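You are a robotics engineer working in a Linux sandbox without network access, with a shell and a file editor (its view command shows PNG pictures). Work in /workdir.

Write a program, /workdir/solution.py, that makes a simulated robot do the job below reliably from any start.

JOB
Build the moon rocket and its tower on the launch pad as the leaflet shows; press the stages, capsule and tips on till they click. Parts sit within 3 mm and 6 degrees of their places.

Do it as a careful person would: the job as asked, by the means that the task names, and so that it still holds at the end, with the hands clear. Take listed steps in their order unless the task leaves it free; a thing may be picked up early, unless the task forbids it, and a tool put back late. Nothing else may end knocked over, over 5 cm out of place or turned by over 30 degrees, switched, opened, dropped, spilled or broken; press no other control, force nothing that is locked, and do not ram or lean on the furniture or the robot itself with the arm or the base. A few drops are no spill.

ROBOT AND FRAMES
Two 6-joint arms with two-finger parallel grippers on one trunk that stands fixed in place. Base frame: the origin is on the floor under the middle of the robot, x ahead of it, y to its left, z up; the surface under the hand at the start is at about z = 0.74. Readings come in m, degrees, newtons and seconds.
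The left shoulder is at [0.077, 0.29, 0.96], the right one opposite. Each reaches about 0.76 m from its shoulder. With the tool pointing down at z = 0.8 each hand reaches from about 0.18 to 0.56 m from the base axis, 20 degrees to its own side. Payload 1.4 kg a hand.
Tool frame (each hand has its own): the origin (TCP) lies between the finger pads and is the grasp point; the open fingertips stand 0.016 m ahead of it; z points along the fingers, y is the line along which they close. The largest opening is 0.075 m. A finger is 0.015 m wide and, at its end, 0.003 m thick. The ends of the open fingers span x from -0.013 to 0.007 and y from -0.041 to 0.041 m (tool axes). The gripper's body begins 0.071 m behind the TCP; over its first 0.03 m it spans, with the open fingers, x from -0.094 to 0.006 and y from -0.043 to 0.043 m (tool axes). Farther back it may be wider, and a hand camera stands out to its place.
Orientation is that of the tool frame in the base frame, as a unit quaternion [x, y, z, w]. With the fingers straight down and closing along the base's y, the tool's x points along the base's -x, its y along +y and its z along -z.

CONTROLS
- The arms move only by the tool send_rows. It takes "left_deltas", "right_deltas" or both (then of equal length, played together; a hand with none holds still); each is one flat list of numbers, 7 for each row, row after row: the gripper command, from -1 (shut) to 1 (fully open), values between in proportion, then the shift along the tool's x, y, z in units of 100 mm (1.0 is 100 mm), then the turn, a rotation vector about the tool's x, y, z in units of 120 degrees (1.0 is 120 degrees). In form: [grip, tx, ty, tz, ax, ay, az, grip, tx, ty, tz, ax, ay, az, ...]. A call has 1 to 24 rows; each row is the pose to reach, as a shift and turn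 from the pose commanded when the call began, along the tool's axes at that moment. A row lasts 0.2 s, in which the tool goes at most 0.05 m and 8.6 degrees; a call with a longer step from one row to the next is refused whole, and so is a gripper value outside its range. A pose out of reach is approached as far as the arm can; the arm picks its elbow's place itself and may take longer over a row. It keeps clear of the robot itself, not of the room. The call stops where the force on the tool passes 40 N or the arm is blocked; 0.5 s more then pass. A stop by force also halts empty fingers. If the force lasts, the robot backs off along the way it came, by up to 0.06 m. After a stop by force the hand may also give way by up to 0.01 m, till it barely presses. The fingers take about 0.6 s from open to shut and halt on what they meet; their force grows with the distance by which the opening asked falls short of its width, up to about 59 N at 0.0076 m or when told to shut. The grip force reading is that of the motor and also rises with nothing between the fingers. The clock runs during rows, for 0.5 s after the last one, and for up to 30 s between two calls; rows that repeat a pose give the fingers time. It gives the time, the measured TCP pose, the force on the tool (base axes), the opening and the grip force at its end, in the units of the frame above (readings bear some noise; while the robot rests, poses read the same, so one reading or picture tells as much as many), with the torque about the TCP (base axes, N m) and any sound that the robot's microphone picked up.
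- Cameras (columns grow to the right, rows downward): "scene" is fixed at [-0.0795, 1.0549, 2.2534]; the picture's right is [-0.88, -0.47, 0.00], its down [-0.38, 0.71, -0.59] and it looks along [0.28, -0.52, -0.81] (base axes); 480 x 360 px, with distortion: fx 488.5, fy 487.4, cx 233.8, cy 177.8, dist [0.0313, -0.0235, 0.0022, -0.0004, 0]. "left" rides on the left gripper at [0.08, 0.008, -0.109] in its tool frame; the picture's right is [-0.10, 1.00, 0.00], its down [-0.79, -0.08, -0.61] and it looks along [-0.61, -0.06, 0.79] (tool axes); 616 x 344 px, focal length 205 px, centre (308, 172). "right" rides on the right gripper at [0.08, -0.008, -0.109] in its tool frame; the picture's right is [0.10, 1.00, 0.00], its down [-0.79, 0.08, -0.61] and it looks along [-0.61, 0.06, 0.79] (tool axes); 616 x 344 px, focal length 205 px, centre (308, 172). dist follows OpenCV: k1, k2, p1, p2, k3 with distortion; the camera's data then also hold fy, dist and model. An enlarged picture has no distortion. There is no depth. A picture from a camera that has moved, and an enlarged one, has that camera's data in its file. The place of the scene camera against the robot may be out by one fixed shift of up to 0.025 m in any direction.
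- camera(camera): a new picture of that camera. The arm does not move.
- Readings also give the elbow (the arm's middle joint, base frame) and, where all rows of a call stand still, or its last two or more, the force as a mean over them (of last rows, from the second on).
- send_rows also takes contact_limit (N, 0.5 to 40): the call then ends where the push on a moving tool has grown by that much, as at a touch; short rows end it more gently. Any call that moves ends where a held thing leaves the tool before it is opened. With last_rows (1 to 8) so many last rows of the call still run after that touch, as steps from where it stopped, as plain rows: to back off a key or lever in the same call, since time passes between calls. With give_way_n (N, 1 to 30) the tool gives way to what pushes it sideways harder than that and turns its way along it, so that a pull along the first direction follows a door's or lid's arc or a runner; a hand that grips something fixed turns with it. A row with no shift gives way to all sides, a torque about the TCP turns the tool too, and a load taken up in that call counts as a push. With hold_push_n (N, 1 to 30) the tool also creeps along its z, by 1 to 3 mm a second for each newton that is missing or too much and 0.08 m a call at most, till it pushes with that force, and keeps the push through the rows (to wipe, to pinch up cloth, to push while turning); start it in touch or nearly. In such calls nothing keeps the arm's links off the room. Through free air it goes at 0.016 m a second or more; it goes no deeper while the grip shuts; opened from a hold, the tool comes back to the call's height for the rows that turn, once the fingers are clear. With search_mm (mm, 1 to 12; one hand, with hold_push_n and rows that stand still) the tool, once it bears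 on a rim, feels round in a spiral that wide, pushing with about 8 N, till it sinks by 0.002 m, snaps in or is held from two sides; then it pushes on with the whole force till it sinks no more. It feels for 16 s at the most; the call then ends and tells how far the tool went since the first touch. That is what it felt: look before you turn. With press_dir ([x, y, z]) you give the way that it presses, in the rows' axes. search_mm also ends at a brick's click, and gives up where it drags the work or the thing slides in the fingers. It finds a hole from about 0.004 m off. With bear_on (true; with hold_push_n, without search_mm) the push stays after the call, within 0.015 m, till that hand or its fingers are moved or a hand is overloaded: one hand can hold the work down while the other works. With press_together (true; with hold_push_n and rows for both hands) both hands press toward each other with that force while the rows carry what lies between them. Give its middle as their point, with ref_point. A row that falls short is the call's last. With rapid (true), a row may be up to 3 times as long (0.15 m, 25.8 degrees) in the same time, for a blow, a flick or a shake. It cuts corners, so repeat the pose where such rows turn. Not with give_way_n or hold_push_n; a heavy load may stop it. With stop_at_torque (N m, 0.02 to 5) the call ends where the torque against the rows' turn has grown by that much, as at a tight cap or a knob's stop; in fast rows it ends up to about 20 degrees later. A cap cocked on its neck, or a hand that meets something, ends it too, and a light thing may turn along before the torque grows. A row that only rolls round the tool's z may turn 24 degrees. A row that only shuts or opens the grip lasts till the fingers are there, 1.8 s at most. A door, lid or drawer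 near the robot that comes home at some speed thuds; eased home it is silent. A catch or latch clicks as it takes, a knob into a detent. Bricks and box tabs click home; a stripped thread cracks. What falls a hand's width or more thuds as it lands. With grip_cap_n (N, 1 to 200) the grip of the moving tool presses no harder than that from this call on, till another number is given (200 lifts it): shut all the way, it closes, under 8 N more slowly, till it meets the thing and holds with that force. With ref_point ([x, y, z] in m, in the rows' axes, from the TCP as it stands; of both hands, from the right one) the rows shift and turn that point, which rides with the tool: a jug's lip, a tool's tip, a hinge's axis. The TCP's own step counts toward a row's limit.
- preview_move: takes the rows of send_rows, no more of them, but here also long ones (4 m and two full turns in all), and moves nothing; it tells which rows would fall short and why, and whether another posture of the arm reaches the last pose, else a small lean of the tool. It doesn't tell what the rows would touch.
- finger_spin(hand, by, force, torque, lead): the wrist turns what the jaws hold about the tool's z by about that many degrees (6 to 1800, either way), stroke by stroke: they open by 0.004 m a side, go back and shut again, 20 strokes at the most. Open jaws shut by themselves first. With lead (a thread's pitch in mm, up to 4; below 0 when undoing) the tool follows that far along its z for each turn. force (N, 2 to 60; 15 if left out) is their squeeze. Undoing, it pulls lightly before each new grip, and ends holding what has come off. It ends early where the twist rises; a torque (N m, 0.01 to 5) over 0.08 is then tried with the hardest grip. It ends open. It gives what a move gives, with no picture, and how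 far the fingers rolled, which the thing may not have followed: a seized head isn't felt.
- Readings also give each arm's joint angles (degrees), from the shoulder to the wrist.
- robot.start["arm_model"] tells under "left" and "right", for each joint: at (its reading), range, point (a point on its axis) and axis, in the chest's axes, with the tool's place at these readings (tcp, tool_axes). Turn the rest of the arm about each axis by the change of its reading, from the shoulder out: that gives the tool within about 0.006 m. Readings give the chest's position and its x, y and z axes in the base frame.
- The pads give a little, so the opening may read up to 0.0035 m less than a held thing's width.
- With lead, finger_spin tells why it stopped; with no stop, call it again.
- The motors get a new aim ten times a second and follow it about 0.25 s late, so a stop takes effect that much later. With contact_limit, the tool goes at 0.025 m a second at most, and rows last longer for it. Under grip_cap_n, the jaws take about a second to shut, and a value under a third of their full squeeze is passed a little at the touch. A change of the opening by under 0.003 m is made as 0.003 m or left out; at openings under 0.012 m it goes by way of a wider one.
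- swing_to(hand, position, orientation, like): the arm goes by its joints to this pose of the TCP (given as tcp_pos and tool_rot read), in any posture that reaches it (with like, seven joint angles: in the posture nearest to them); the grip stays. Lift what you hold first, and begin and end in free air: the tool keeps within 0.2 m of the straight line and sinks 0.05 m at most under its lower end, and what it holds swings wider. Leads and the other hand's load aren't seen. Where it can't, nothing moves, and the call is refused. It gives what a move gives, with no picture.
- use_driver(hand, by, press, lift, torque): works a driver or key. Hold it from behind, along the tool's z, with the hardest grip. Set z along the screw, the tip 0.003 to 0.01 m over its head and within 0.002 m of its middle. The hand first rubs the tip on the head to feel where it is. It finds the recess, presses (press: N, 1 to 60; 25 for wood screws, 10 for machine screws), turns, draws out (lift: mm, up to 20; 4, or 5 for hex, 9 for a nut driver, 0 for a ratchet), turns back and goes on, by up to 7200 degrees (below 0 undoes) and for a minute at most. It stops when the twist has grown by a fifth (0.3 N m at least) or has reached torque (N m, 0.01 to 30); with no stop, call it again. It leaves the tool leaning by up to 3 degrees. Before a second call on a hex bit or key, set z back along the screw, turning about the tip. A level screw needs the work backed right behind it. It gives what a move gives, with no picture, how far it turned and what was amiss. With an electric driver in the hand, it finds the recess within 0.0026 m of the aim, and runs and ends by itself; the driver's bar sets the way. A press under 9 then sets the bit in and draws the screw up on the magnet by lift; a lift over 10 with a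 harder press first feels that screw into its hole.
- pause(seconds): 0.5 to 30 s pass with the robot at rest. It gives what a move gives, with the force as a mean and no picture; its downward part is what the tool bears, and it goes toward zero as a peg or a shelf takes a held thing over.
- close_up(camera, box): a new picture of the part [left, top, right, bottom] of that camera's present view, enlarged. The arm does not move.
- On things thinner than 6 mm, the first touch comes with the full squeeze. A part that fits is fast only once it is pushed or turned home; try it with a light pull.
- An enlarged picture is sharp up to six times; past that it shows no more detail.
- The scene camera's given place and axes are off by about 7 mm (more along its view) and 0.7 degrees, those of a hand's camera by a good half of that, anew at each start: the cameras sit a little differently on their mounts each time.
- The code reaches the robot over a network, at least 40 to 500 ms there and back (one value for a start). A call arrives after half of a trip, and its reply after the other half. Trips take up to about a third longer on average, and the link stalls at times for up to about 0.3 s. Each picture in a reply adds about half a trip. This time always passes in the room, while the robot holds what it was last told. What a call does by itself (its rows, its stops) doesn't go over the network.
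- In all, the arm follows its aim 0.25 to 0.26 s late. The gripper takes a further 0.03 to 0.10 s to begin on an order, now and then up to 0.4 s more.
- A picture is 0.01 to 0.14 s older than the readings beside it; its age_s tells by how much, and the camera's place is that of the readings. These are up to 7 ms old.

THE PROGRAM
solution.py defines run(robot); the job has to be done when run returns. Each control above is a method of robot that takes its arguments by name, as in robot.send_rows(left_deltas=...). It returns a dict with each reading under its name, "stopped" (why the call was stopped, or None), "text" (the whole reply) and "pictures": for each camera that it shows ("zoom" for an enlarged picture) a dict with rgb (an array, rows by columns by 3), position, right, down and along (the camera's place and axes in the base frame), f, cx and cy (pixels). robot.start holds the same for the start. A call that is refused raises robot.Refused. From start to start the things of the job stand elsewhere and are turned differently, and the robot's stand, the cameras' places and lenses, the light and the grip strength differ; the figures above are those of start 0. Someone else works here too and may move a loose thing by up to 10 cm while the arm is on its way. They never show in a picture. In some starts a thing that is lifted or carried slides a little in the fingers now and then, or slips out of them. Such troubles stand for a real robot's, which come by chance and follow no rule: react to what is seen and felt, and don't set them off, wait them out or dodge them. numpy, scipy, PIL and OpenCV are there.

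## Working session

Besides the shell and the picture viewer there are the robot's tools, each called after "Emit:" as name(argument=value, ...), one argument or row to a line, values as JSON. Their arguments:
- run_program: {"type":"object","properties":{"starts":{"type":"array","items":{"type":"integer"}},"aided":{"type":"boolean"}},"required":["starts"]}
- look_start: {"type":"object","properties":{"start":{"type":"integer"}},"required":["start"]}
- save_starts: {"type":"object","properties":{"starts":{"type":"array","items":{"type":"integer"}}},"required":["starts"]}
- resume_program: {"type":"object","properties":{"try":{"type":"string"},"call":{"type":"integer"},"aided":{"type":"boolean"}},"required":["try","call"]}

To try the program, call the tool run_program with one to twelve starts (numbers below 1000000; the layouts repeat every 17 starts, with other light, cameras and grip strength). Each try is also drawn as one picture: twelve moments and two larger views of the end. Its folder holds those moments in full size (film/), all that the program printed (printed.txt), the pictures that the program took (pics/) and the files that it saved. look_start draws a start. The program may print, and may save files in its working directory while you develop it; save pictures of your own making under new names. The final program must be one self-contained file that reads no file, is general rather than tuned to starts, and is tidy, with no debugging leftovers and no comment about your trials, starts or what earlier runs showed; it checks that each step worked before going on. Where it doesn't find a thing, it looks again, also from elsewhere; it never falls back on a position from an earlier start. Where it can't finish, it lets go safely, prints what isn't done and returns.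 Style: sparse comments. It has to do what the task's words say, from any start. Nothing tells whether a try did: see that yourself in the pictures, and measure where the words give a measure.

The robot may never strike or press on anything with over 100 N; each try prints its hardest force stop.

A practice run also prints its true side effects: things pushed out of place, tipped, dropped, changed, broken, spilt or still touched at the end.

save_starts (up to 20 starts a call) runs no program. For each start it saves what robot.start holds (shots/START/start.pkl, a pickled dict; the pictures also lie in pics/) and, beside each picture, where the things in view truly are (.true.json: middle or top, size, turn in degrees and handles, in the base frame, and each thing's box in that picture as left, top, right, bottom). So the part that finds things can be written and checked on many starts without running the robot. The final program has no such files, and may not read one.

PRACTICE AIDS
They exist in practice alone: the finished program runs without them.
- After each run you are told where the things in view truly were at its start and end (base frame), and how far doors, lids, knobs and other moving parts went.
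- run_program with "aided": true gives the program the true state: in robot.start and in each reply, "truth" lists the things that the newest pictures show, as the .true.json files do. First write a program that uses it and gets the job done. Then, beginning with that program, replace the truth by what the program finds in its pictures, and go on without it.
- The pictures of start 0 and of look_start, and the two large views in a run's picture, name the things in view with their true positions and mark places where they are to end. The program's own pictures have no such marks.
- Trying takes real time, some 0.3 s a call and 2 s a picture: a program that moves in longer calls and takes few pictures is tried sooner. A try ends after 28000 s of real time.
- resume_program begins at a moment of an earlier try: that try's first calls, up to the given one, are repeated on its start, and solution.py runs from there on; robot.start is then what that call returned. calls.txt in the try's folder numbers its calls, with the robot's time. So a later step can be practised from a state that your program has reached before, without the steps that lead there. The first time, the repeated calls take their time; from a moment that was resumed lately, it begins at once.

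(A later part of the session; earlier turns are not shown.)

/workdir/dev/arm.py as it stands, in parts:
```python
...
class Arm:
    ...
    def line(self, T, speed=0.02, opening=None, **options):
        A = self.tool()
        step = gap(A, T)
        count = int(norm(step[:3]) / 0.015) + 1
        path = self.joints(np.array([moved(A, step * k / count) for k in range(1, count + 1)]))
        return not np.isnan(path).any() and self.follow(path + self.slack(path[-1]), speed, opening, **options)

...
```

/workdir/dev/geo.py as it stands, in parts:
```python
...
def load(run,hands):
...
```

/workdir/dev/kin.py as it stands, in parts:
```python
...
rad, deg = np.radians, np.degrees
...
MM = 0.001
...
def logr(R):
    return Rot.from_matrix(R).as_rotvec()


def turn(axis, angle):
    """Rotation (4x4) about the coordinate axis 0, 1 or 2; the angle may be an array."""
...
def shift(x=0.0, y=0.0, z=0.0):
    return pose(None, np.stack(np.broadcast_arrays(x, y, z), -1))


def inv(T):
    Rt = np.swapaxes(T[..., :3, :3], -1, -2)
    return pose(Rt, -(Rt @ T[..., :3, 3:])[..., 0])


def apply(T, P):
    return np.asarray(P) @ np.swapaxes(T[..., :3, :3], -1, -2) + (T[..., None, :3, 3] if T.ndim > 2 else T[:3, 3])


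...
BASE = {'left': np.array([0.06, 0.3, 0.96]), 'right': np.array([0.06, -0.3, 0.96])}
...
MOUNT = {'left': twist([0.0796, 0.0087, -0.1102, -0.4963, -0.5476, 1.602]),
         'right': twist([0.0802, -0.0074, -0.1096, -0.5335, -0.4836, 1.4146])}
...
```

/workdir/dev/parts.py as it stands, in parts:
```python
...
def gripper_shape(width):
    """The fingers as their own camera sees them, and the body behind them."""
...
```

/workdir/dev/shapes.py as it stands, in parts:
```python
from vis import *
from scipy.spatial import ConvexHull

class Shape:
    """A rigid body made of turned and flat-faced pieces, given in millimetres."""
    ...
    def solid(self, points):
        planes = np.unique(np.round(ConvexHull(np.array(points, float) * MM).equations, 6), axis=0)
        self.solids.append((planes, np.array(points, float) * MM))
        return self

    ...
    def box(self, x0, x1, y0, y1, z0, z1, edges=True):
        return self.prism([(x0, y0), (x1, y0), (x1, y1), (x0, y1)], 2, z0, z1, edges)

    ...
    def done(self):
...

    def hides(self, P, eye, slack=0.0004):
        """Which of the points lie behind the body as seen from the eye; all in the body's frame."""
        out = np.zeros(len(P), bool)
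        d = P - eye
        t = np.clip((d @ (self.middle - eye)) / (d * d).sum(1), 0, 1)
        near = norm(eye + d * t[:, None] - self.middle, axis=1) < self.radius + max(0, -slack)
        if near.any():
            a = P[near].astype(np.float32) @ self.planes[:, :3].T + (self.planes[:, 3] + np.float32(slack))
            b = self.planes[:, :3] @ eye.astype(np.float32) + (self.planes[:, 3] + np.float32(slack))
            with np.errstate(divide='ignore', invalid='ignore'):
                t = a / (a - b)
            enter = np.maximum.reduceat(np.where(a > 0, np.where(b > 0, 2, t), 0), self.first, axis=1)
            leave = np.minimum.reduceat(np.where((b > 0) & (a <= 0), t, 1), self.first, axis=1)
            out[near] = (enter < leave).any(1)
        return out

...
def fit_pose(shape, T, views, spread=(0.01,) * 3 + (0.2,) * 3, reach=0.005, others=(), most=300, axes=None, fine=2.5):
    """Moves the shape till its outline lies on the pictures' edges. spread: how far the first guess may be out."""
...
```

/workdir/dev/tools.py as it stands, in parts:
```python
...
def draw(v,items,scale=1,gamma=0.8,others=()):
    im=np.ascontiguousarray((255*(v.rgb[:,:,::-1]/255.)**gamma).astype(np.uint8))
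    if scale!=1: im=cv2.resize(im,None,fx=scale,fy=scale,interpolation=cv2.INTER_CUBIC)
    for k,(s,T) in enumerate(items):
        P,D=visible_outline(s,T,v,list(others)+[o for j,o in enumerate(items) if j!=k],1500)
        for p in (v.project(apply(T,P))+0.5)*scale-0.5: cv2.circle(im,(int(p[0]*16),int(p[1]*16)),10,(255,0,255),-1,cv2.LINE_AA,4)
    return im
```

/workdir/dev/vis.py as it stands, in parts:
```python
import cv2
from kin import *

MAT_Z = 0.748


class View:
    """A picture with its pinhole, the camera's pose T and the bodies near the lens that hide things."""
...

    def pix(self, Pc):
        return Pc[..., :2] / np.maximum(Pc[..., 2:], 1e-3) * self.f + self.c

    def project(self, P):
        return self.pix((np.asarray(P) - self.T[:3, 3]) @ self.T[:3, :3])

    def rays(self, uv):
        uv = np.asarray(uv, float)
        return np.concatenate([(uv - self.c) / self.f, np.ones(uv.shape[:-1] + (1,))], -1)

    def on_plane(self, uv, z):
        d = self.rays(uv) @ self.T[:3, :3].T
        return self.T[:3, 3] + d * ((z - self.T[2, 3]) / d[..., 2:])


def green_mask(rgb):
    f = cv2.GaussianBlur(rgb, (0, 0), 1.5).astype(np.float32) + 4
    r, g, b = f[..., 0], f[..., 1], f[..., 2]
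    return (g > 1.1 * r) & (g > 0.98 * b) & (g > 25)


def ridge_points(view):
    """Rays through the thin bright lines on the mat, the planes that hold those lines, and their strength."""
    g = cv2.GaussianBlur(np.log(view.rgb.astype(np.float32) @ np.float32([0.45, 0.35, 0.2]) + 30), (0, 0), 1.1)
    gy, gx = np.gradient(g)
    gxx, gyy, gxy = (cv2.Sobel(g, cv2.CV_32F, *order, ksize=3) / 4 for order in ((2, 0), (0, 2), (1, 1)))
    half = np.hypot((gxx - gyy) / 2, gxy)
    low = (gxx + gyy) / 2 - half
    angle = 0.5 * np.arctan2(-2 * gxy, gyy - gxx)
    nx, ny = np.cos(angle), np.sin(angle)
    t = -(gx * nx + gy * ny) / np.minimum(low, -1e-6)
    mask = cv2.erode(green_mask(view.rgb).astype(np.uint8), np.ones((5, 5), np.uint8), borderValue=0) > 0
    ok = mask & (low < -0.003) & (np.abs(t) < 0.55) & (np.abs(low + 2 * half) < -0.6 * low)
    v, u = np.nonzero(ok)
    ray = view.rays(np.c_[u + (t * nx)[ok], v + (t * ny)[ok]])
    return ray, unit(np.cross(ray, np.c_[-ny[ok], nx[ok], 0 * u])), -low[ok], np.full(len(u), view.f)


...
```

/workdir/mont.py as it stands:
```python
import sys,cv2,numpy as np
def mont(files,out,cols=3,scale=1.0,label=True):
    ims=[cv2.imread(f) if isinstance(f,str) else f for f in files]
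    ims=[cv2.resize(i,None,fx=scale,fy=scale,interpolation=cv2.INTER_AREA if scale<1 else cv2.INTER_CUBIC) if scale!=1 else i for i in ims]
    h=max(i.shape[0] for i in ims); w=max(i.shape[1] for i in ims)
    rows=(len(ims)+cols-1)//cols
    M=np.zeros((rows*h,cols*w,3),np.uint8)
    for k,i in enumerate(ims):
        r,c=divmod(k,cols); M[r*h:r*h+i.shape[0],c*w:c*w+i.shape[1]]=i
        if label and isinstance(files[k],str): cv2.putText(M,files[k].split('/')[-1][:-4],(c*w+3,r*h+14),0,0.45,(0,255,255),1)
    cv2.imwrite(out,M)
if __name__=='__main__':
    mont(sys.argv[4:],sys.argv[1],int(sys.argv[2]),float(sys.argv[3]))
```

View /workdir/pics/a.png

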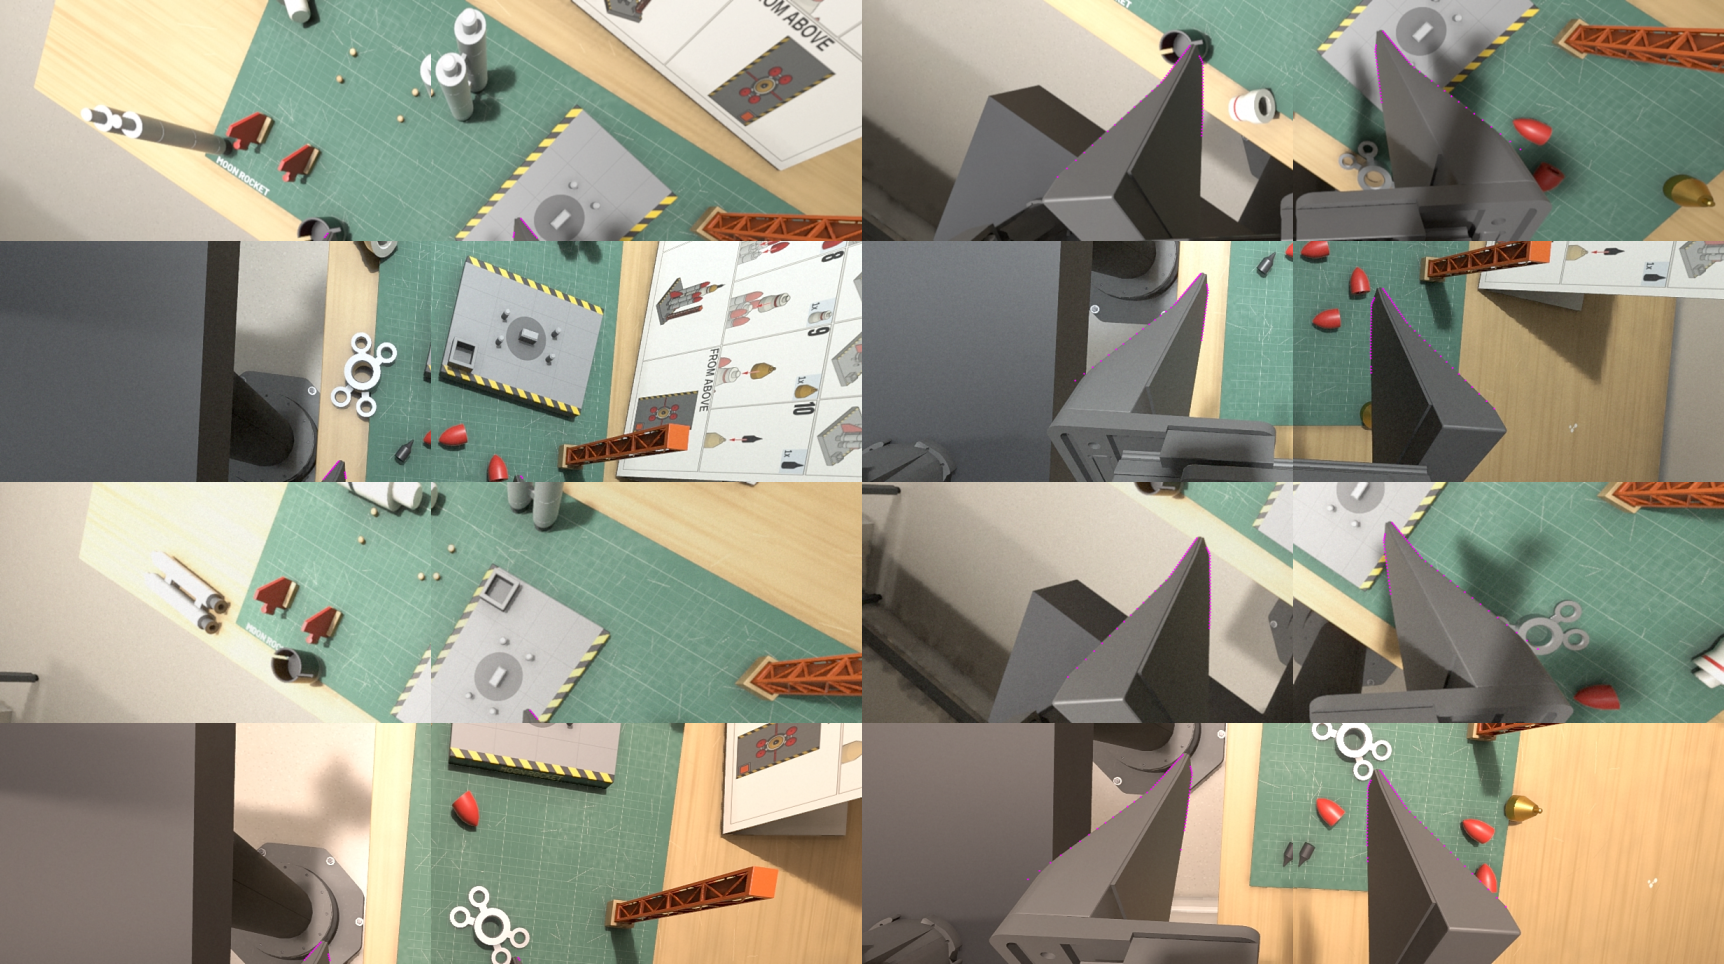

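```bash
cd /workdir/dev; cat > t3.py <<'E'
from tools import *
from arm import *
ims=[]
for s in (0,3,6,7,10,12,14,16):
    L,cals=pickle.load(open(f'/tmp/sv{s}.pkl','rb'))
    for h in BASE:
        H=np.zeros((200,300)); Cc=np.zeros((200,300,3)); mats=[]
        for x in L:
            if x['h']!=h: continue
            for v in x['views']:
                f=cv2.GaussianBlur(v.rgb,(0,0),1.0)[::2,::2].astype(np.float32)
                uv=np.stack(np.meshgrid(np.arange(0,616,2),np.arange(0,344,2)),-1); W=v.on_plane(uv,0.75)
                m=(W[...,0]>0.25)&(W[...,0]<0.62)&(W[...,1]>-0.35)&(W[...,1]<0.55)
                g=f[m]; l=np.log(g+10); a=l[:,0]-l[:,1]; b=l[:,2]-l[:,1]
                i=np.clip((0.4-b)*100,0,199).astype(int); j=np.clip((a+0.9)*100,0,299).astype(int)
                np.add.at(H,(i,j),1); np.add.at(Cc,(i,j),g[:,::-1]); mats.append(np.c_[a,b][a<-0.15])
        im=(Cc/np.maximum(H,1)[...,None]); im=im/np.maximum(im.max(2,keepdims=True),1)*np.clip(np.log(1+H)/7,0,1)[...,None]*255
        im=im.astype(np.uint8)
        for k in range(-1,4): cv2.line(im,(90+50*k,0),(90+50*k,200),(70,70,70)); cv2.line(im,(0,40+50*k),(300,40+50*k),(70,70,70))
        ims.append(im); print(s,h,np.median(np.vstack(mats),0),end=' | ')
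mont(ims,'../pics/a.png',4,1.25)
E
python3 t3.py
```

```text
0 left [-0.29 -0.16] | 0 right [-0.29 -0.18] | 3 left [-0.31 -0.14] | 3 right [-0.34 -0.13] | 6 left [-0.27 -0.17] | 6 right [-0.28 -0.17] | 7 left [-0.28 -0.16] | 7 right [-0.2  -0.21] | 10 left [-0.31 -0.1 ] | 10 right [-0.29 -0.13] | 12 left [-0.26 -0.24] | 12 right [-0.22 -0.23] | 14 left [-0.32 -0.13] | 14 right [-0.38 -0.1 ] | 16 left [-0.31 -0.15] | 16 right [-0.34 -0.14] | 
```

View /workdir/pics/a.png

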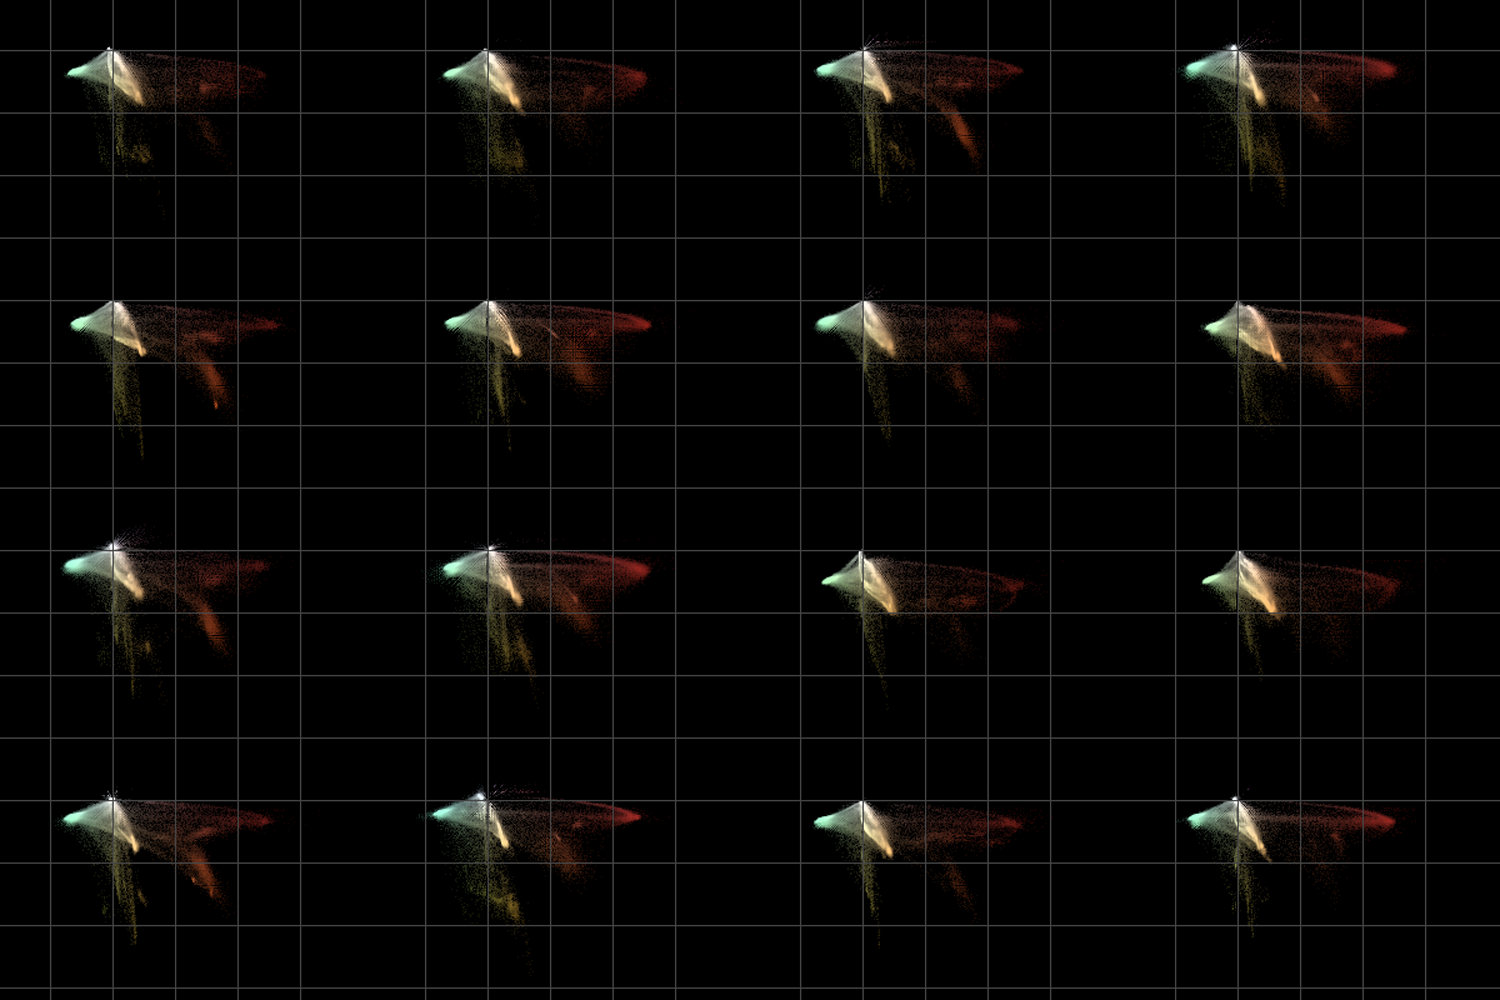

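```bash
cd /workdir/dev; cat > t3.py <<'E'
from tools import *
from arm import *
NONE,MAT,WOOD,GREY,RED,GOLD=range(6)
def chroma(rgb):
    f=np.log(cv2.GaussianBlur(rgb,(0,0),1.2).astype(np.float32)+4)
    return f[...,0]-f[...,1],f[...,2]-f[...,1],f[...,1]
def labels(v,cast):
    a,b,l=chroma(v.rgb); a=a-cast[0]; b=b-cast[1]
    out=np.full(a.shape,GREY,np.uint8)
    out[b<np.where(l>np.log(240),-0.17,-0.27)]=WOOD
    out[a<-0.14]=MAT
    out[b<-0.68]=GOLD
    out[a>0.5]=RED
    for s,T,_ in v.near:
        for pl,P in s.solids:
            Pc=apply(inv(v.T)@T,P); uv=v.pix(Pc) if Pc[:,2].min()>0.005 else None
            if uv is None:
                e=np.array([Pc[i]+(Pc[j]-Pc[i])*(0.005-Pc[i,2])/(Pc[j,2]-Pc[i,2]) for i in range(len(P)) for j in range(len(P)) if Pc[i,2]>0.005>Pc[j,2]]); uv=v.pix(np.vstack([e,Pc[Pc[:,2]>0.005]]))
            hull=cv2.convexHull(uv.astype(np.int32)); cv2.fillConvexPoly(out,hull,NONE); cv2.polylines(out,[hull],True,NONE,9)
    return out
COL=np.array([[0,0,0],[60,110,40],[90,140,180],[255,255,255],[0,0,255],[0,220,255]],np.uint8)
ims=[];ims2=[]
for s in (0,3,6,7,10,12,14,16):
    L,cals=pickle.load(open(f'/tmp/sv{s}.pkl','rb'))
    X,Y=np.meshgrid(np.arange(0.8,0.18,-0.002),np.arange(0.74,-0.5,-0.002),indexing='ij'); P=np.stack([X,Y,X*0+0.753],-1); V=np.zeros(X.shape+(6,))
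    for h in BASE:
        vs=[v for x in L if x['h']==h for v in x['views']]
        cp=[]
        for v in vs: c=copy=View.__new__(View); c.__dict__=dict(v.__dict__); c.T=np.eye(4); cp.append(c)
        G=fit_pose(gripper_shape(0.0749),inv(MOUNT[h]),cp[:12],(0.004,)*3+(0.012,)*3,0.009).T
        ab=np.vstack([np.stack(chroma(v.rgb)[:2],-1)[green_mask(v.rgb)][::20] for v in vs]); cast=np.median(ab,0)-(-0.31,-0.16)
        for k,v in enumerate(vs):
            v.near=[(gripper_shape(0.0749),v.T@G,-0.0015)]; lab=labels(v,cast)
            uv=v.project(P).astype(np.float32); m=cv2.remap(lab,uv,None,cv2.INTER_NEAREST)
            V+=m[...,None]==np.arange(6)
            if s in (7,12) and k in (0,3,8,13): ims2+=[np.ascontiguousarray(v.rgb[:,:,::-1]),COL[lab]]
    n=V[...,1:].sum(2); g=V[...,1:3].sum(2); fg=V[...,3:].argmax(2)+3
    w=np.clip((n-2*g)/np.maximum(n,1),0,1)[...,None]
    ims.append((COL[fg]*w+COL[V[...,1:3].argmax(2)+1]*(1-w)*(n>0)[...,None]).astype(np.uint8))
mont(ims,'../pics/a.png',3,1); mont(ims2,'../pics/b.png',4,0.6)
E
python3 t3.py
```

```text
(no output)
```

View /workdir/pics/a.png

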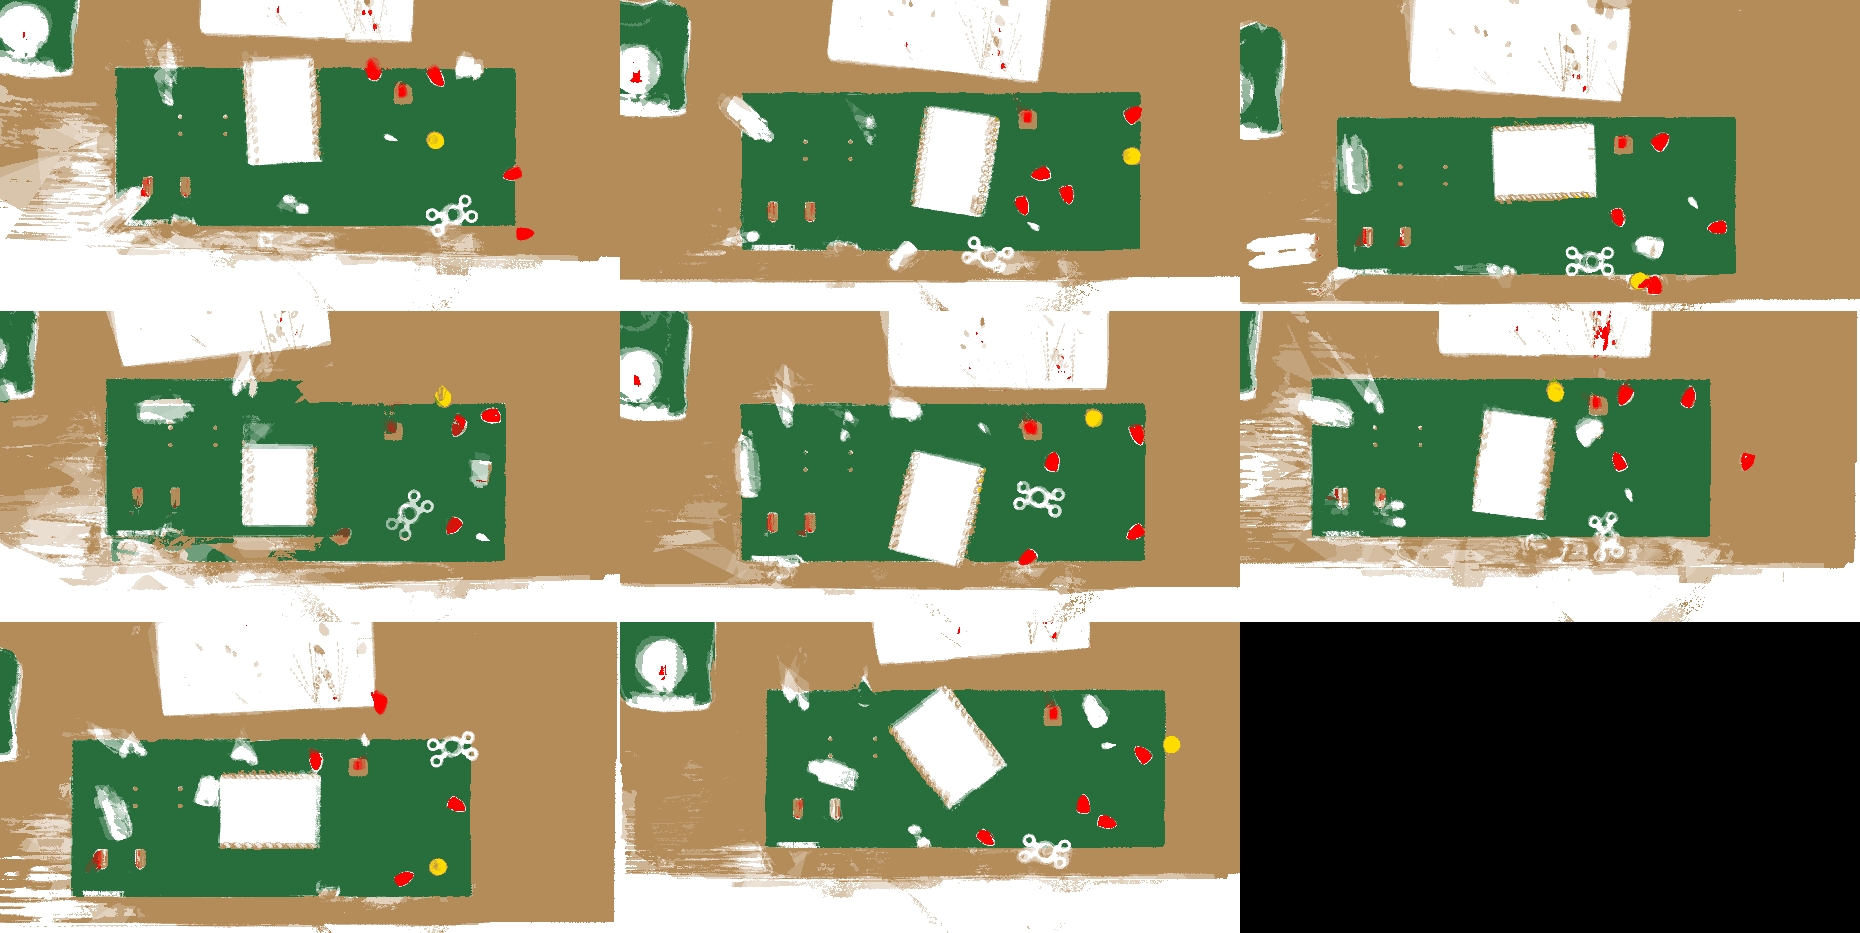

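View /workdir/pics/b.png

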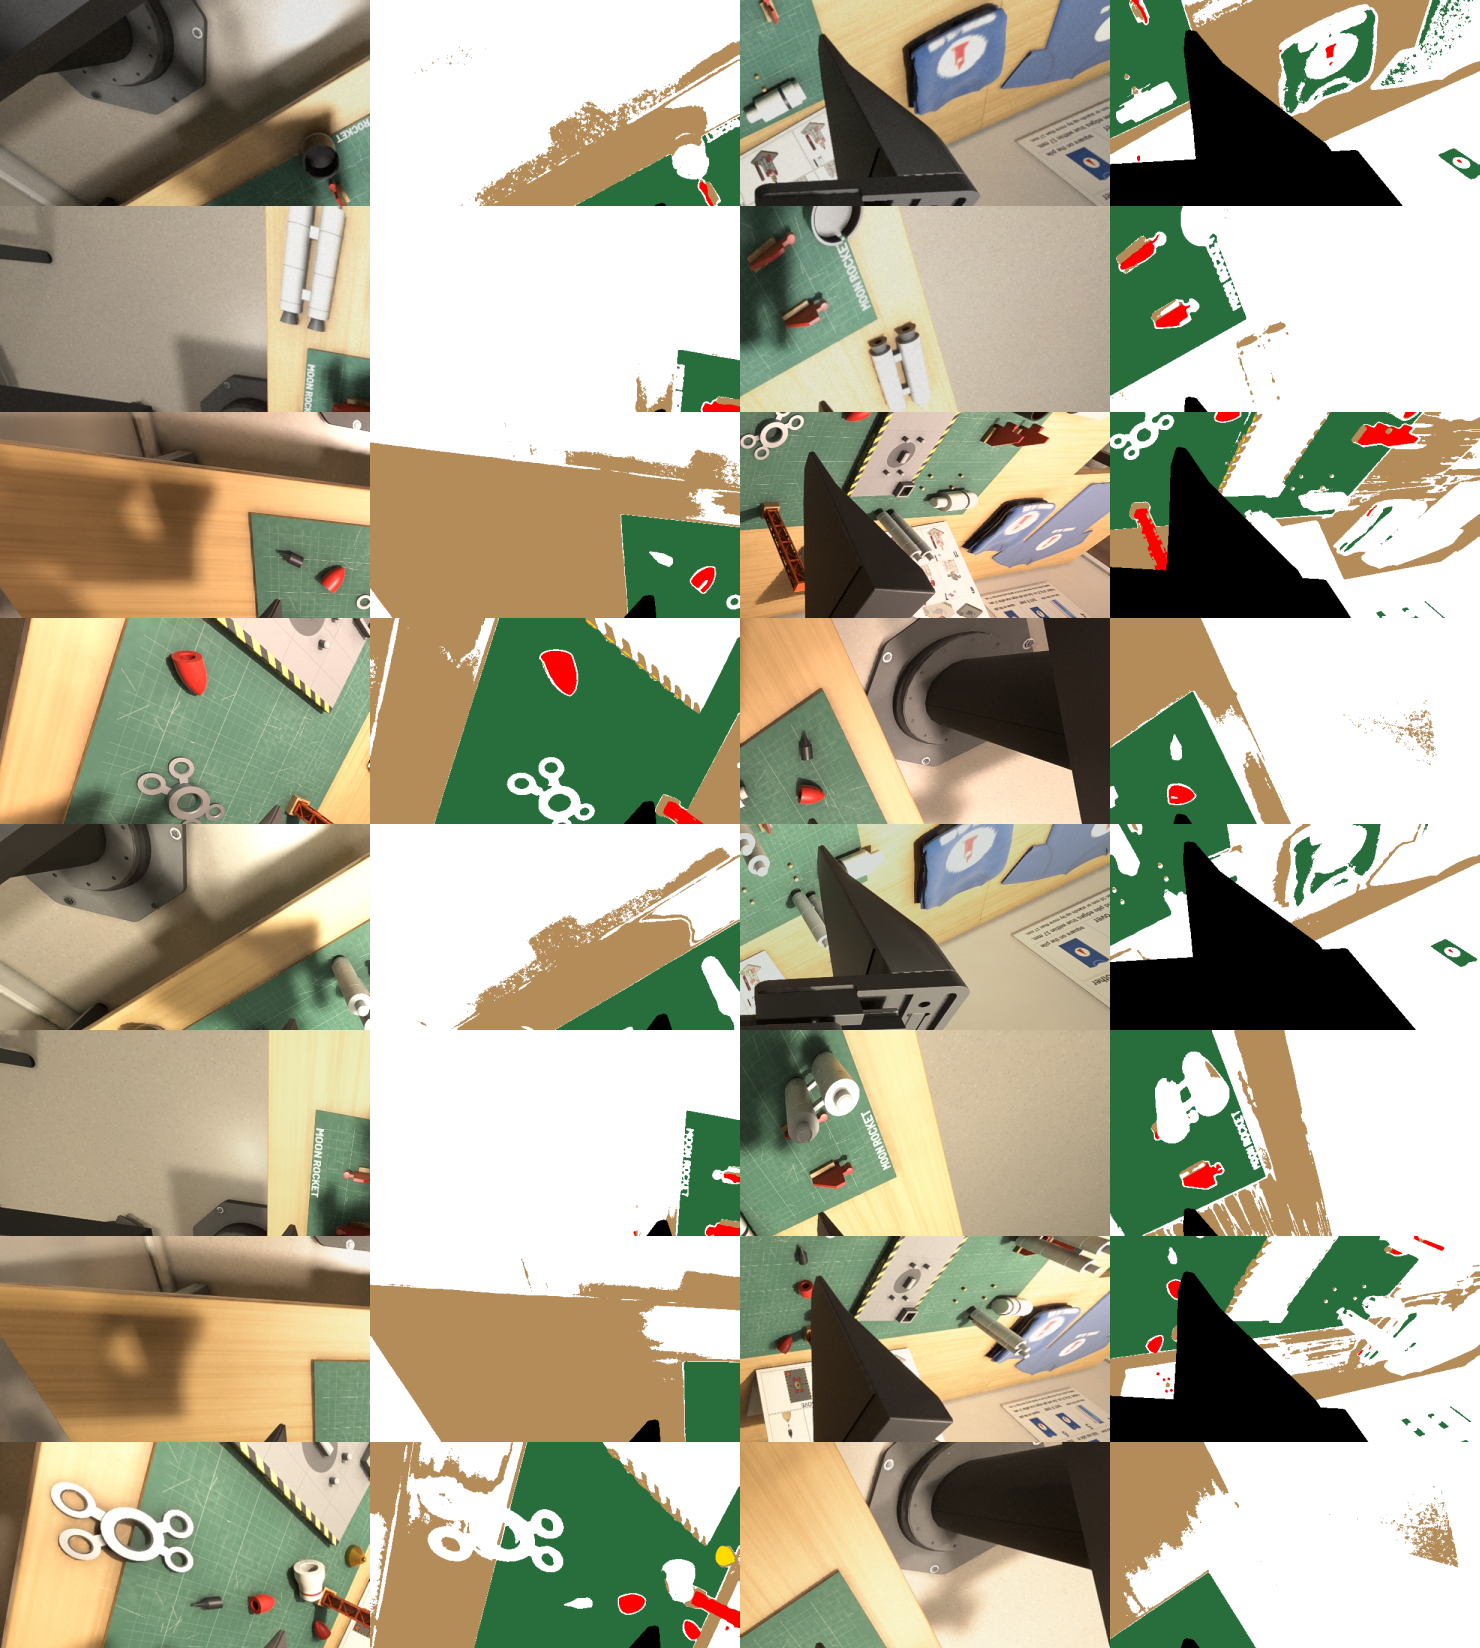

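```bash
cd /workdir/dev; python3 - <<'E'
s=open('vis.py').read()
s=s.replace("import cv2\n","import copy\nimport cv2\n")
s=s.replace("MAT_Z = 0.748\n","MAT_Z, TABLE_Z = 0.748, 0.74\n")
s=s.replace('''    def pix(self, Pc):''','''    def posed(self, T):
        """The same picture, with the camera's pose given anew."""
        view = copy.copy(self)
        view.T, view.near = T, [(shape, T @ inv(self.T) @ Tn, slack) for shape, Tn, slack in self.near]
        return view

    def pix(self, Pc):''')
s=s.replace('''    def rays(self, uv):''','''    def sample(self, image, P):
        """What an image of this view's size holds where the points fall; 0 outside."""
        Pc = (np.asarray(P) - self.T[:3, 3]) @ self.T[:3, :3]
        u, v = np.moveaxis(np.rint(self.pix(Pc)).astype(int), -1, 0)
        inside = (u >= 0) & (u < self.w) & (v >= 0) & (v < self.h) & (Pc[..., 2] > 0)
        return image[v * inside, u * inside] * inside

    def paint(self, image, shape, T, value, rim=3):
        """Fills the shape's silhouette."""
        for _, points in shape.solids:
            P = apply(inv(self.T) @ T, points)
            front, back = P[P[:, 2] > 0.005], P[P[:, 2] <= 0.005]
            if len(front):
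                cut = front[:, None] + (back - front[:, None]) * ((0.005 - front[:, None, 2:]) / (back[:, 2:] - front[:, None, 2:]))
                hull = cv2.convexHull(self.pix(np.vstack([front, cut.reshape(-1, 3)])).clip(-3e4, 3e4).round().astype(np.int32))
                cv2.fillConvexPoly(image, hull, value)
                if rim:
                    cv2.polylines(image, [hull], True, value, 2 * rim)
        return image

    def rays(self, uv):''')
s=s.replace("return self.T[:3, 3] + d * ((z - self.T[2, 3]) / d[..., 2:])","return self.T[:3, 3] + d * ((z - self.T[2, 3]) / np.minimum(d[..., 2:], -1e-3))")
s=s.replace('''def ridge_points''','''def chroma(rgb):
    """Logarithms of red and of blue over green."""
    f = np.log(cv2.GaussianBlur(rgb.astype(np.float32), (0, 0), 1.2) + 4)
    return f[..., ::2] - f[..., 1:2]


def ridge_points''')
open('vis.py','w').write(s)
s=open('shapes.py').read()
s=s.replace('''    def hides(self''','''    def distance(self, P):
        """A lower bound of each point's distance from the body; below 0 inside."""
        d = np.asarray(P, np.float32) @ self.planes[:, :3].T + self.planes[:, 3]
        return np.maximum.reduceat(d, self.first, axis=-1).min(-1)

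    def hides(self''')
open('shapes.py','w').write(s)
E
cat > room.py <<'E'
from parts import *

MAT_SIZE = np.array([0.32, 0.8])
MAT = Shape().box(0, 320, 0, 800, -8, 0).done()
NONE, GROUND, GREY, RED, GOLD = range(5)


def lattice(low, high, step, z=0.0):
    x, y = np.meshgrid(np.arange(low[0], high[0], step), np.arange(low[1], high[1], step), indexing='ij')
    return np.stack([x, y, np.full(x.shape, z)], -1)


def clear_of_fingers(view):
    image = np.ones((view.h, view.w), np.uint8)
    for shape, T, _ in view.near:
        view.paint(image, shape, T, 0, max(3, int(view.f / 100)))
    return image


def mat_corner(views):
    """The mat's near right corner, to the nearest grid line."""
    P = lattice((0.1, -0.6), (0.9, 0.8), 0.005, MAT_Z)
    votes = sum(v.sample((2 * green_mask(v.rgb) - 1) * clear_of_fingers(v), P) for v in views)
    total = cv2.integral(np.tanh(votes / 2))
    i, j = np.rint(MAT_SIZE / 0.005).astype(int)
    boxes = total[i:, j:] - total[:-i, j:] - total[i:, :-j] + total[:-i, :-j]
    corner = P[np.unravel_index(np.argmax(boxes), boxes.shape)]
    fit = fit_pose(MAT, shift(*corner), views, (0.01, 0.01) + (1e-5,) * 4, 0.012)
    return np.round(fit.T[:2, 3], 2)


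class Room:
    """The mat, the table under it and the leaflet behind it."""

    def __init__(self, corner):
        self.low, self.high = corner, corner + MAT_SIZE
        self.table = corner - (0.06, 0.29), self.high + (0.3, 0.2)
        self.leaflet = []

    def inset(self, P, box=None):
        low, high = box or (self.low, self.high)
        return np.minimum(P[..., :2] - low, high - P[..., :2]).min(-1)

    def floor(self, P, margin=0.0):
        return np.where(self.inset(P) > -margin, MAT_Z, TABLE_Z)

    def labels(self, view, known=()):
        """For each pixel: bare ground, the colour of what hides it, or nothing to go by."""
        small = view.on_plane(np.moveaxis(np.mgrid[1.5:view.h:4, 1.5:view.w:4][::-1], 0, -1), MAT_Z)
        mat, table = (cv2.resize(self.inset(small, box).clip(-1, 1), (view.w, view.h)) for box in (None, self.table))
        free = clear_of_fingers(view) * (table > 0)
        for shape, T in (*self.leaflet, *known):
            view.paint(free, shape, T, 0, 2)
        red, blue = np.moveaxis(chroma(view.rgb) - view.cast, -1, 0)
        wood = blue[(free > 0) & (mat < -0.01)]
        pale = min(np.percentile(wood, 60), -0.2) if len(wood) > 2000 else -0.36
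        ground = np.where(mat > -0.006, red < -0.19, False) | np.where(mat < 0.006, (blue < 0.6 * pale - 0.025) & (red > -0.06), False)
        out = np.where(red > 0.5, RED, np.where(blue < -0.68, GOLD, np.where(ground, GROUND, GREY)))
        return (out * free).astype(np.uint8)

    def find_leaflet(self, views):
        """It stands where no picture shows the table; it leans back from the front edge of that patch."""
        P = lattice((self.high[0] - 0.03, self.low[1] - 0.15), self.high + (0.22, 0), 0.004, TABLE_Z)
        seen = np.array([v.sample(self.labels(v), P) for v in views])
        covered = (seen > GROUND).sum(0) > 3 * (seen == GROUND).sum(0)
        covered = cv2.morphologyEx(covered.astype(np.uint8), cv2.MORPH_CLOSE, np.ones((3, 3)))
        count, parts, stats, _ = cv2.connectedComponentsWithStats(cv2.morphologyEx(covered, cv2.MORPH_OPEN, np.ones((5, 25))))
        if count < 2:
            return
        patch = parts == 1 + np.argmax(stats[1:, cv2.CC_STAT_AREA])
        columns = np.nonzero(patch.any(0))[0]
        x, y = P[patch.argmax(0)[columns], columns, :2].T
        slope, base = theilslopes(x, y, method='joint')[:2]
        y = y[np.abs(x - base - slope * y) < 0.012]
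        middle, half = (y.min() + y.max()) / 2, np.ptp(y) / 2 / MM + 5
        wedge = Shape().solid([(u, side * half, z) for u, z in ((0, 0), (70, 300), (110, 300), (200, 0)) for side in (-1, 1)])
        self.leaflet = [(wedge.done(), shift(base + slope * middle, middle, TABLE_Z) @ turn(2, -np.arctan(slope)))]


def colour_cast(views):
    """How far the camera shows the mat off its usual colour."""
    return np.median(np.vstack([chroma(v.rgb)[green_mask(v.rgb)][::20] for v in views]), 0) - (-0.31, -0.16)
E
sed -i 's/^from scipy.spatial import ConvexHull/from scipy.spatial import ConvexHull\nfrom scipy.stats import theilslopes/' shapes.py
cat > t3.py <<'E'
from tools import *
from arm import *
from room import *
ims=[]
for s in range(17):
    L,cals=pickle.load(open(f'/tmp/sv{s}.pkl','rb')); t0=time.time(); corner=None; allv=[]; eyes={}
    for h in BASE:
        vs=[v for x in L if x['h']==h for v in x['views']]
        G=fit_pose(gripper_shape(0.0749),inv(MOUNT[h]),[v.posed(np.eye(4)) for v in vs[:12]],(0.004,)*3+(0.012,)*3,0.009).T
        cast=colour_cast(vs); eyes[h]=inv(G)
        for v in vs: v.near=[(gripper_shape(0.0749),v.T@G,-0.0015)]; v.cast=cast
        c=mat_corner(vs); 
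        raw=fit_pose(MAT, shift(*c,MAT_Z), vs, (0.01, 0.01) + (1e-5,) * 4, 0.012).T[:2,3]
        if corner is None: corner=c
        S=shift(*(corner-c)); print(s,h,raw*1000,end=' ')
        allv+=[v.posed(S@v.T) for v in vs]
        cal=cals[h]; cal.seen=[(q,pl,S@C,per) for q,pl,C,per in cal.seen]; cal.p[:2]+=corner-c; cal.mean[:2]+=corner-c
        for v in vs: v.cache.clear()
    R=Room(corner); R.find_leaflet(allv); sh,T=R.leaflet[0]; print(T[:2,3]-R.high,sh.high[1]*2,deg(logr(T[:3,:3]))[2].round(),'%.1fs'%(time.time()-t0))
    pickle.dump((allv,R,cals,eyes),open(f'/tmp/rm{s}.pkl','wb'))
    if s in (0,7,14):
        for k in (20,21,32,33):
            v=allv[k]; im=np.ascontiguousarray(v.rgb[:,:,::-1]); o=v.paint(im.copy(),sh,T,(255,0,255),0); ims.append(cv2.addWeighted(im,.7,o,.3,0))
mont(ims,'../pics/a.png',4,0.6)
E
python3 t3.py
```

```text
0 left [ 350.29 -290.59] 0 right [ 350.25 -289.64] [ 0.07 -0.38] 0.41800000000000037 -2.0 1.5s
1 left [ 250.02 -250.89] 1 right [ 250.03 -249.74] [ 0.06 -0.32] 0.4220000000000004 5.0 1.5s
2 left [ 300.2  -300.43] 2 right [ 300.4  -299.74] [ 0.04 -0.42] 0.4260000000000003 -3.0 1.5s
3 left [ 299.89 -300.7 ] 3 right [ 300.22 -299.7 ] [ 0.05 -0.38] 0.4220000000000004 -5.0 1.5s
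4 left [ 300.13 -410.43] 4 right [ 300.21 -409.49] [ 0.06 -0.44] 0.4220000000000004 3.0 1.5s
5 left [ 300.18 -240.44] 5 right [ 300.22 -249.63] [ 0.09 -0.46] 0.40600000000000036 -12.0 1.4s
6 left [ 249.93 -250.62] 6 right [ 249.95 -249.66] [ 0.06 -0.35] 0.41400000000000037 -4.0 1.5s
7 left [ 350.24 -270.75] 7 right [ 300.23 -269.56] [ 0.06 -0.24] 0.4220000000000004 6.0 1.5s
8 left [ 300.2  -350.32] 8 right [ 300.22 -349.43] [ 0.05 -0.51] 0.4260000000000003 3.0 1.5s
9 left [ 300.3  -230.62] 9 right [ 300.22 -239.62] [ 0.09 -0.44] 0.38200000000000034 -12.0 1.4s
10 left [ 300.34 -300.69] 10 right [ 300.27 -309.68] [ 0.04 -0.51] 0.4220000000000004 -1.0 1.4s
11 left [ 300.29 -300.52] 11 right [ 300.35 -299.76] [ 0.07 -0.45] 0.4260000000000003 2.0 1.4s
12 left [ 350.28 -200.42] 12 right [ 350.17 -199.58] [ 0.06 -0.47] 0.4220000000000004 -1.0 1.5s
13 left [ 400.23 -260.58] 13 right [ 400.11 -259.62] [ 0.07 -0.41] 0.4220000000000004 2.0 1.4s
14 left [ 250.33 -200.58] 14 right [ 250.16 -199.57] [ 0.07 -0.4 ] 0.4460000000000004 2.0 1.5s
15 left [ 299.69 -350.65] 15 right [ 300.25 -349.42] [ 0.08 -0.42] 0.4220000000000004 -8.0 1.4s
16 left [ 350.28 -350.48] 16 right [ 350.19 -349.46] [ 0.08 -0.43] 0.4260000000000003 4.0 1.5s
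```

View /workdir/pics/a.png

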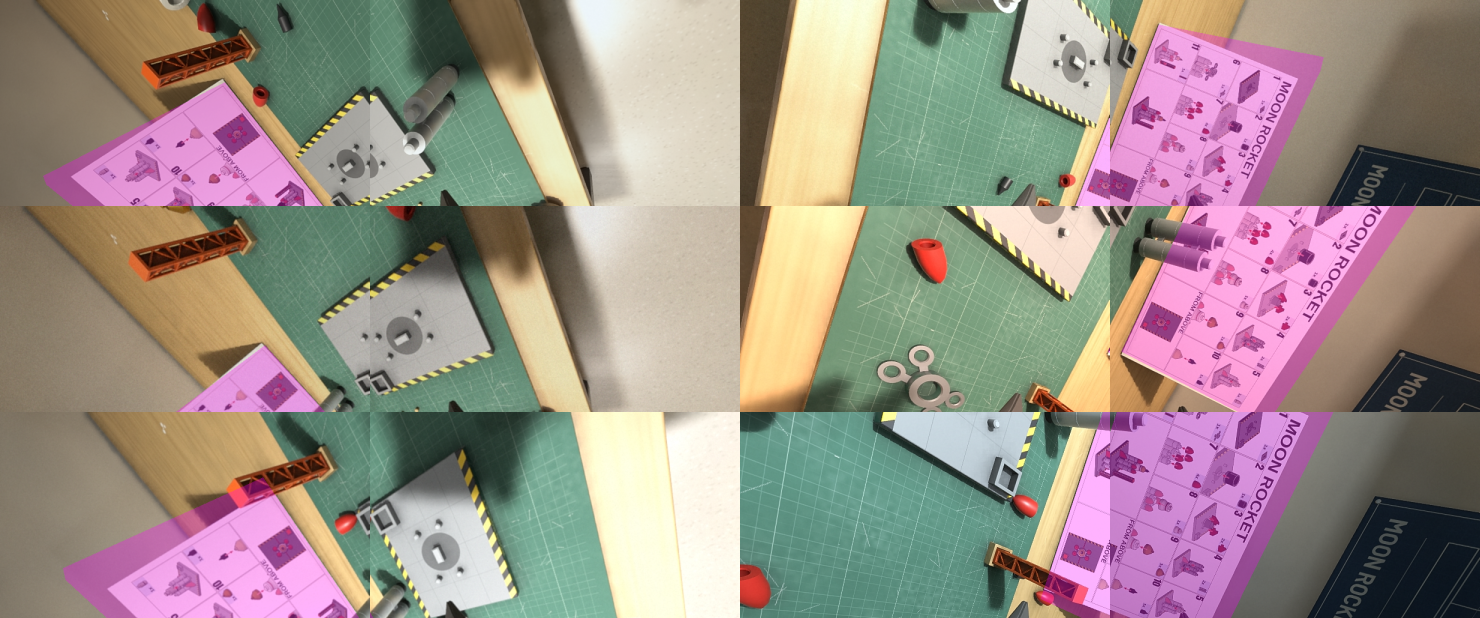

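```bash
cd /workdir/dev; cat > t3.py <<'E'
from tools import *
from room import *
ims=[]
for s in (0,5,7,9,14):
    vs,R,cals,eyes=pickle.load(open(f'/tmp/rm{s}.pkl','rb')); sh,T=R.leaflet[0]; best=[]
    for W in (200,205,210):
     for H in (270,280,290,300):
      for lean in (20,):
        card=Shape().box(0,1,-W,W,0,H).done()
        f=fit_pose(card,T@turn(1,rad(lean)),vs[:24:1][16:]+vs[32:36]+vs[4:8],(0.01,0.02,0.002,0.002,0.2,0.05),0.025); best.append((f.score,W,H,f.T,card))
    best.sort(key=lambda b:-b[0]); b=best[0]; print(s,[(round(x[0],2),x[1],x[2]) for x in best[:3]],gap(T,b[3])*[1e3,1e3,1e3,57,57,57])
    ims+=[draw(v,[(b[4],b[3])]) for v in (vs[20],vs[22],vs[33],vs[35])] if s in (5,9) else []
mont(ims,'../pics/a.png',4,0.6)
E
python3 t3.py
```

```text
0 [(np.float64(0.87), 210, 300), (np.float64(0.8), 205, 300), (np.float64(0.78), 210, 270)] [-10.86  -1.54   7.11   1.08  30.21  -0.74]
5 [(np.float64(0.71), 205, 290), (np.float64(0.71), 200, 290), (np.float64(0.61), 210, 280)] [-11.67  -5.42   4.87   4.74  21.7   -2.33]
7 [(np.float64(0.8), 210, 300), (np.float64(0.72), 210, 270), (np.float64(0.68), 205, 300)] [-8.32 -8.06  4.81 -2.85 28.7   1.98]
9 [(np.float64(0.68), 210, 290), (np.float64(0.66), 205, 290), (np.float64(0.61), 200, 290)] [-11.76 -12.24   5.43   4.53  22.18  -1.15]
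14 [(np.float64(0.83), 210, 300), (np.float64(0.78), 205, 300), (np.float64(0.77), 210, 270)] [-7.4   8.66  5.52 -1.31 29.64  0.2 ]
```

```bash
cd /workdir/dev; cat > t3.py <<'E'
from tools import *
from room import *
ims=[]
for s in (0,5,7,9,14):
    vs,R,cals,eyes=pickle.load(open(f'/tmp/rm{s}.pkl','rb')); sh,T=R.leaflet[0]; best=[]
    card=Shape().box(0,1,-210,210,0,297).done()
    for z in (0,0.003,0.006):
      for lean in (20,24,26,28,30,32):
        f=fit_pose(card,shift(z=z)@T@turn(1,rad(lean)),vs[16:24]+vs[28:36]+vs[4:8],(0.01,0.02,1e-5,1e-5,1e-5,0.05),0.025); best.append((f.score,z,lean,f.T,card))
    best.sort(key=lambda b:-b[0]); b=best[0]; print(s,[(round(float(x[0]),2),x[1],x[2]) for x in best[:3]],gap(T,b[3])*[1e3,1e3,1e3,57,57,57])
    ims+=[draw(v,[(b[4],b[3])]) for v in (vs[20],vs[22],vs[33],vs[35])] if s in (5,9) else []
mont(ims,'../pics/a.png',4,0.7)
E
python3 t3.py
```

```text
0 [(0.74, 0.006, 28), (0.74, 0.006, 30), (0.59, 0.006, 32)] [-9.24 -2.68  6.    1.1  27.83 -0.13]
5 [(0.77, 0.006, 30), (0.73, 0.006, 28), (0.66, 0.006, 32)] [-11.49  -1.2    6.     6.75  29.07  -1.89]
7 [(0.76, 0.006, 28), (0.73, 0.006, 30), (0.68, 0.003, 28)] [-9.48 -8.49  6.   -3.1  27.68  1.33]
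9 [(0.75, 0.006, 30), (0.72, 0.006, 28), (0.63, 0.006, 32)] [-12.22 -12.42   6.     6.48  29.13  -0.65]
14 [(0.68, 0.006, 28), (0.67, 0.006, 30), (0.57, 0.003, 26)] [-7.57  8.5   6.   -1.26 27.83  0.21]
```

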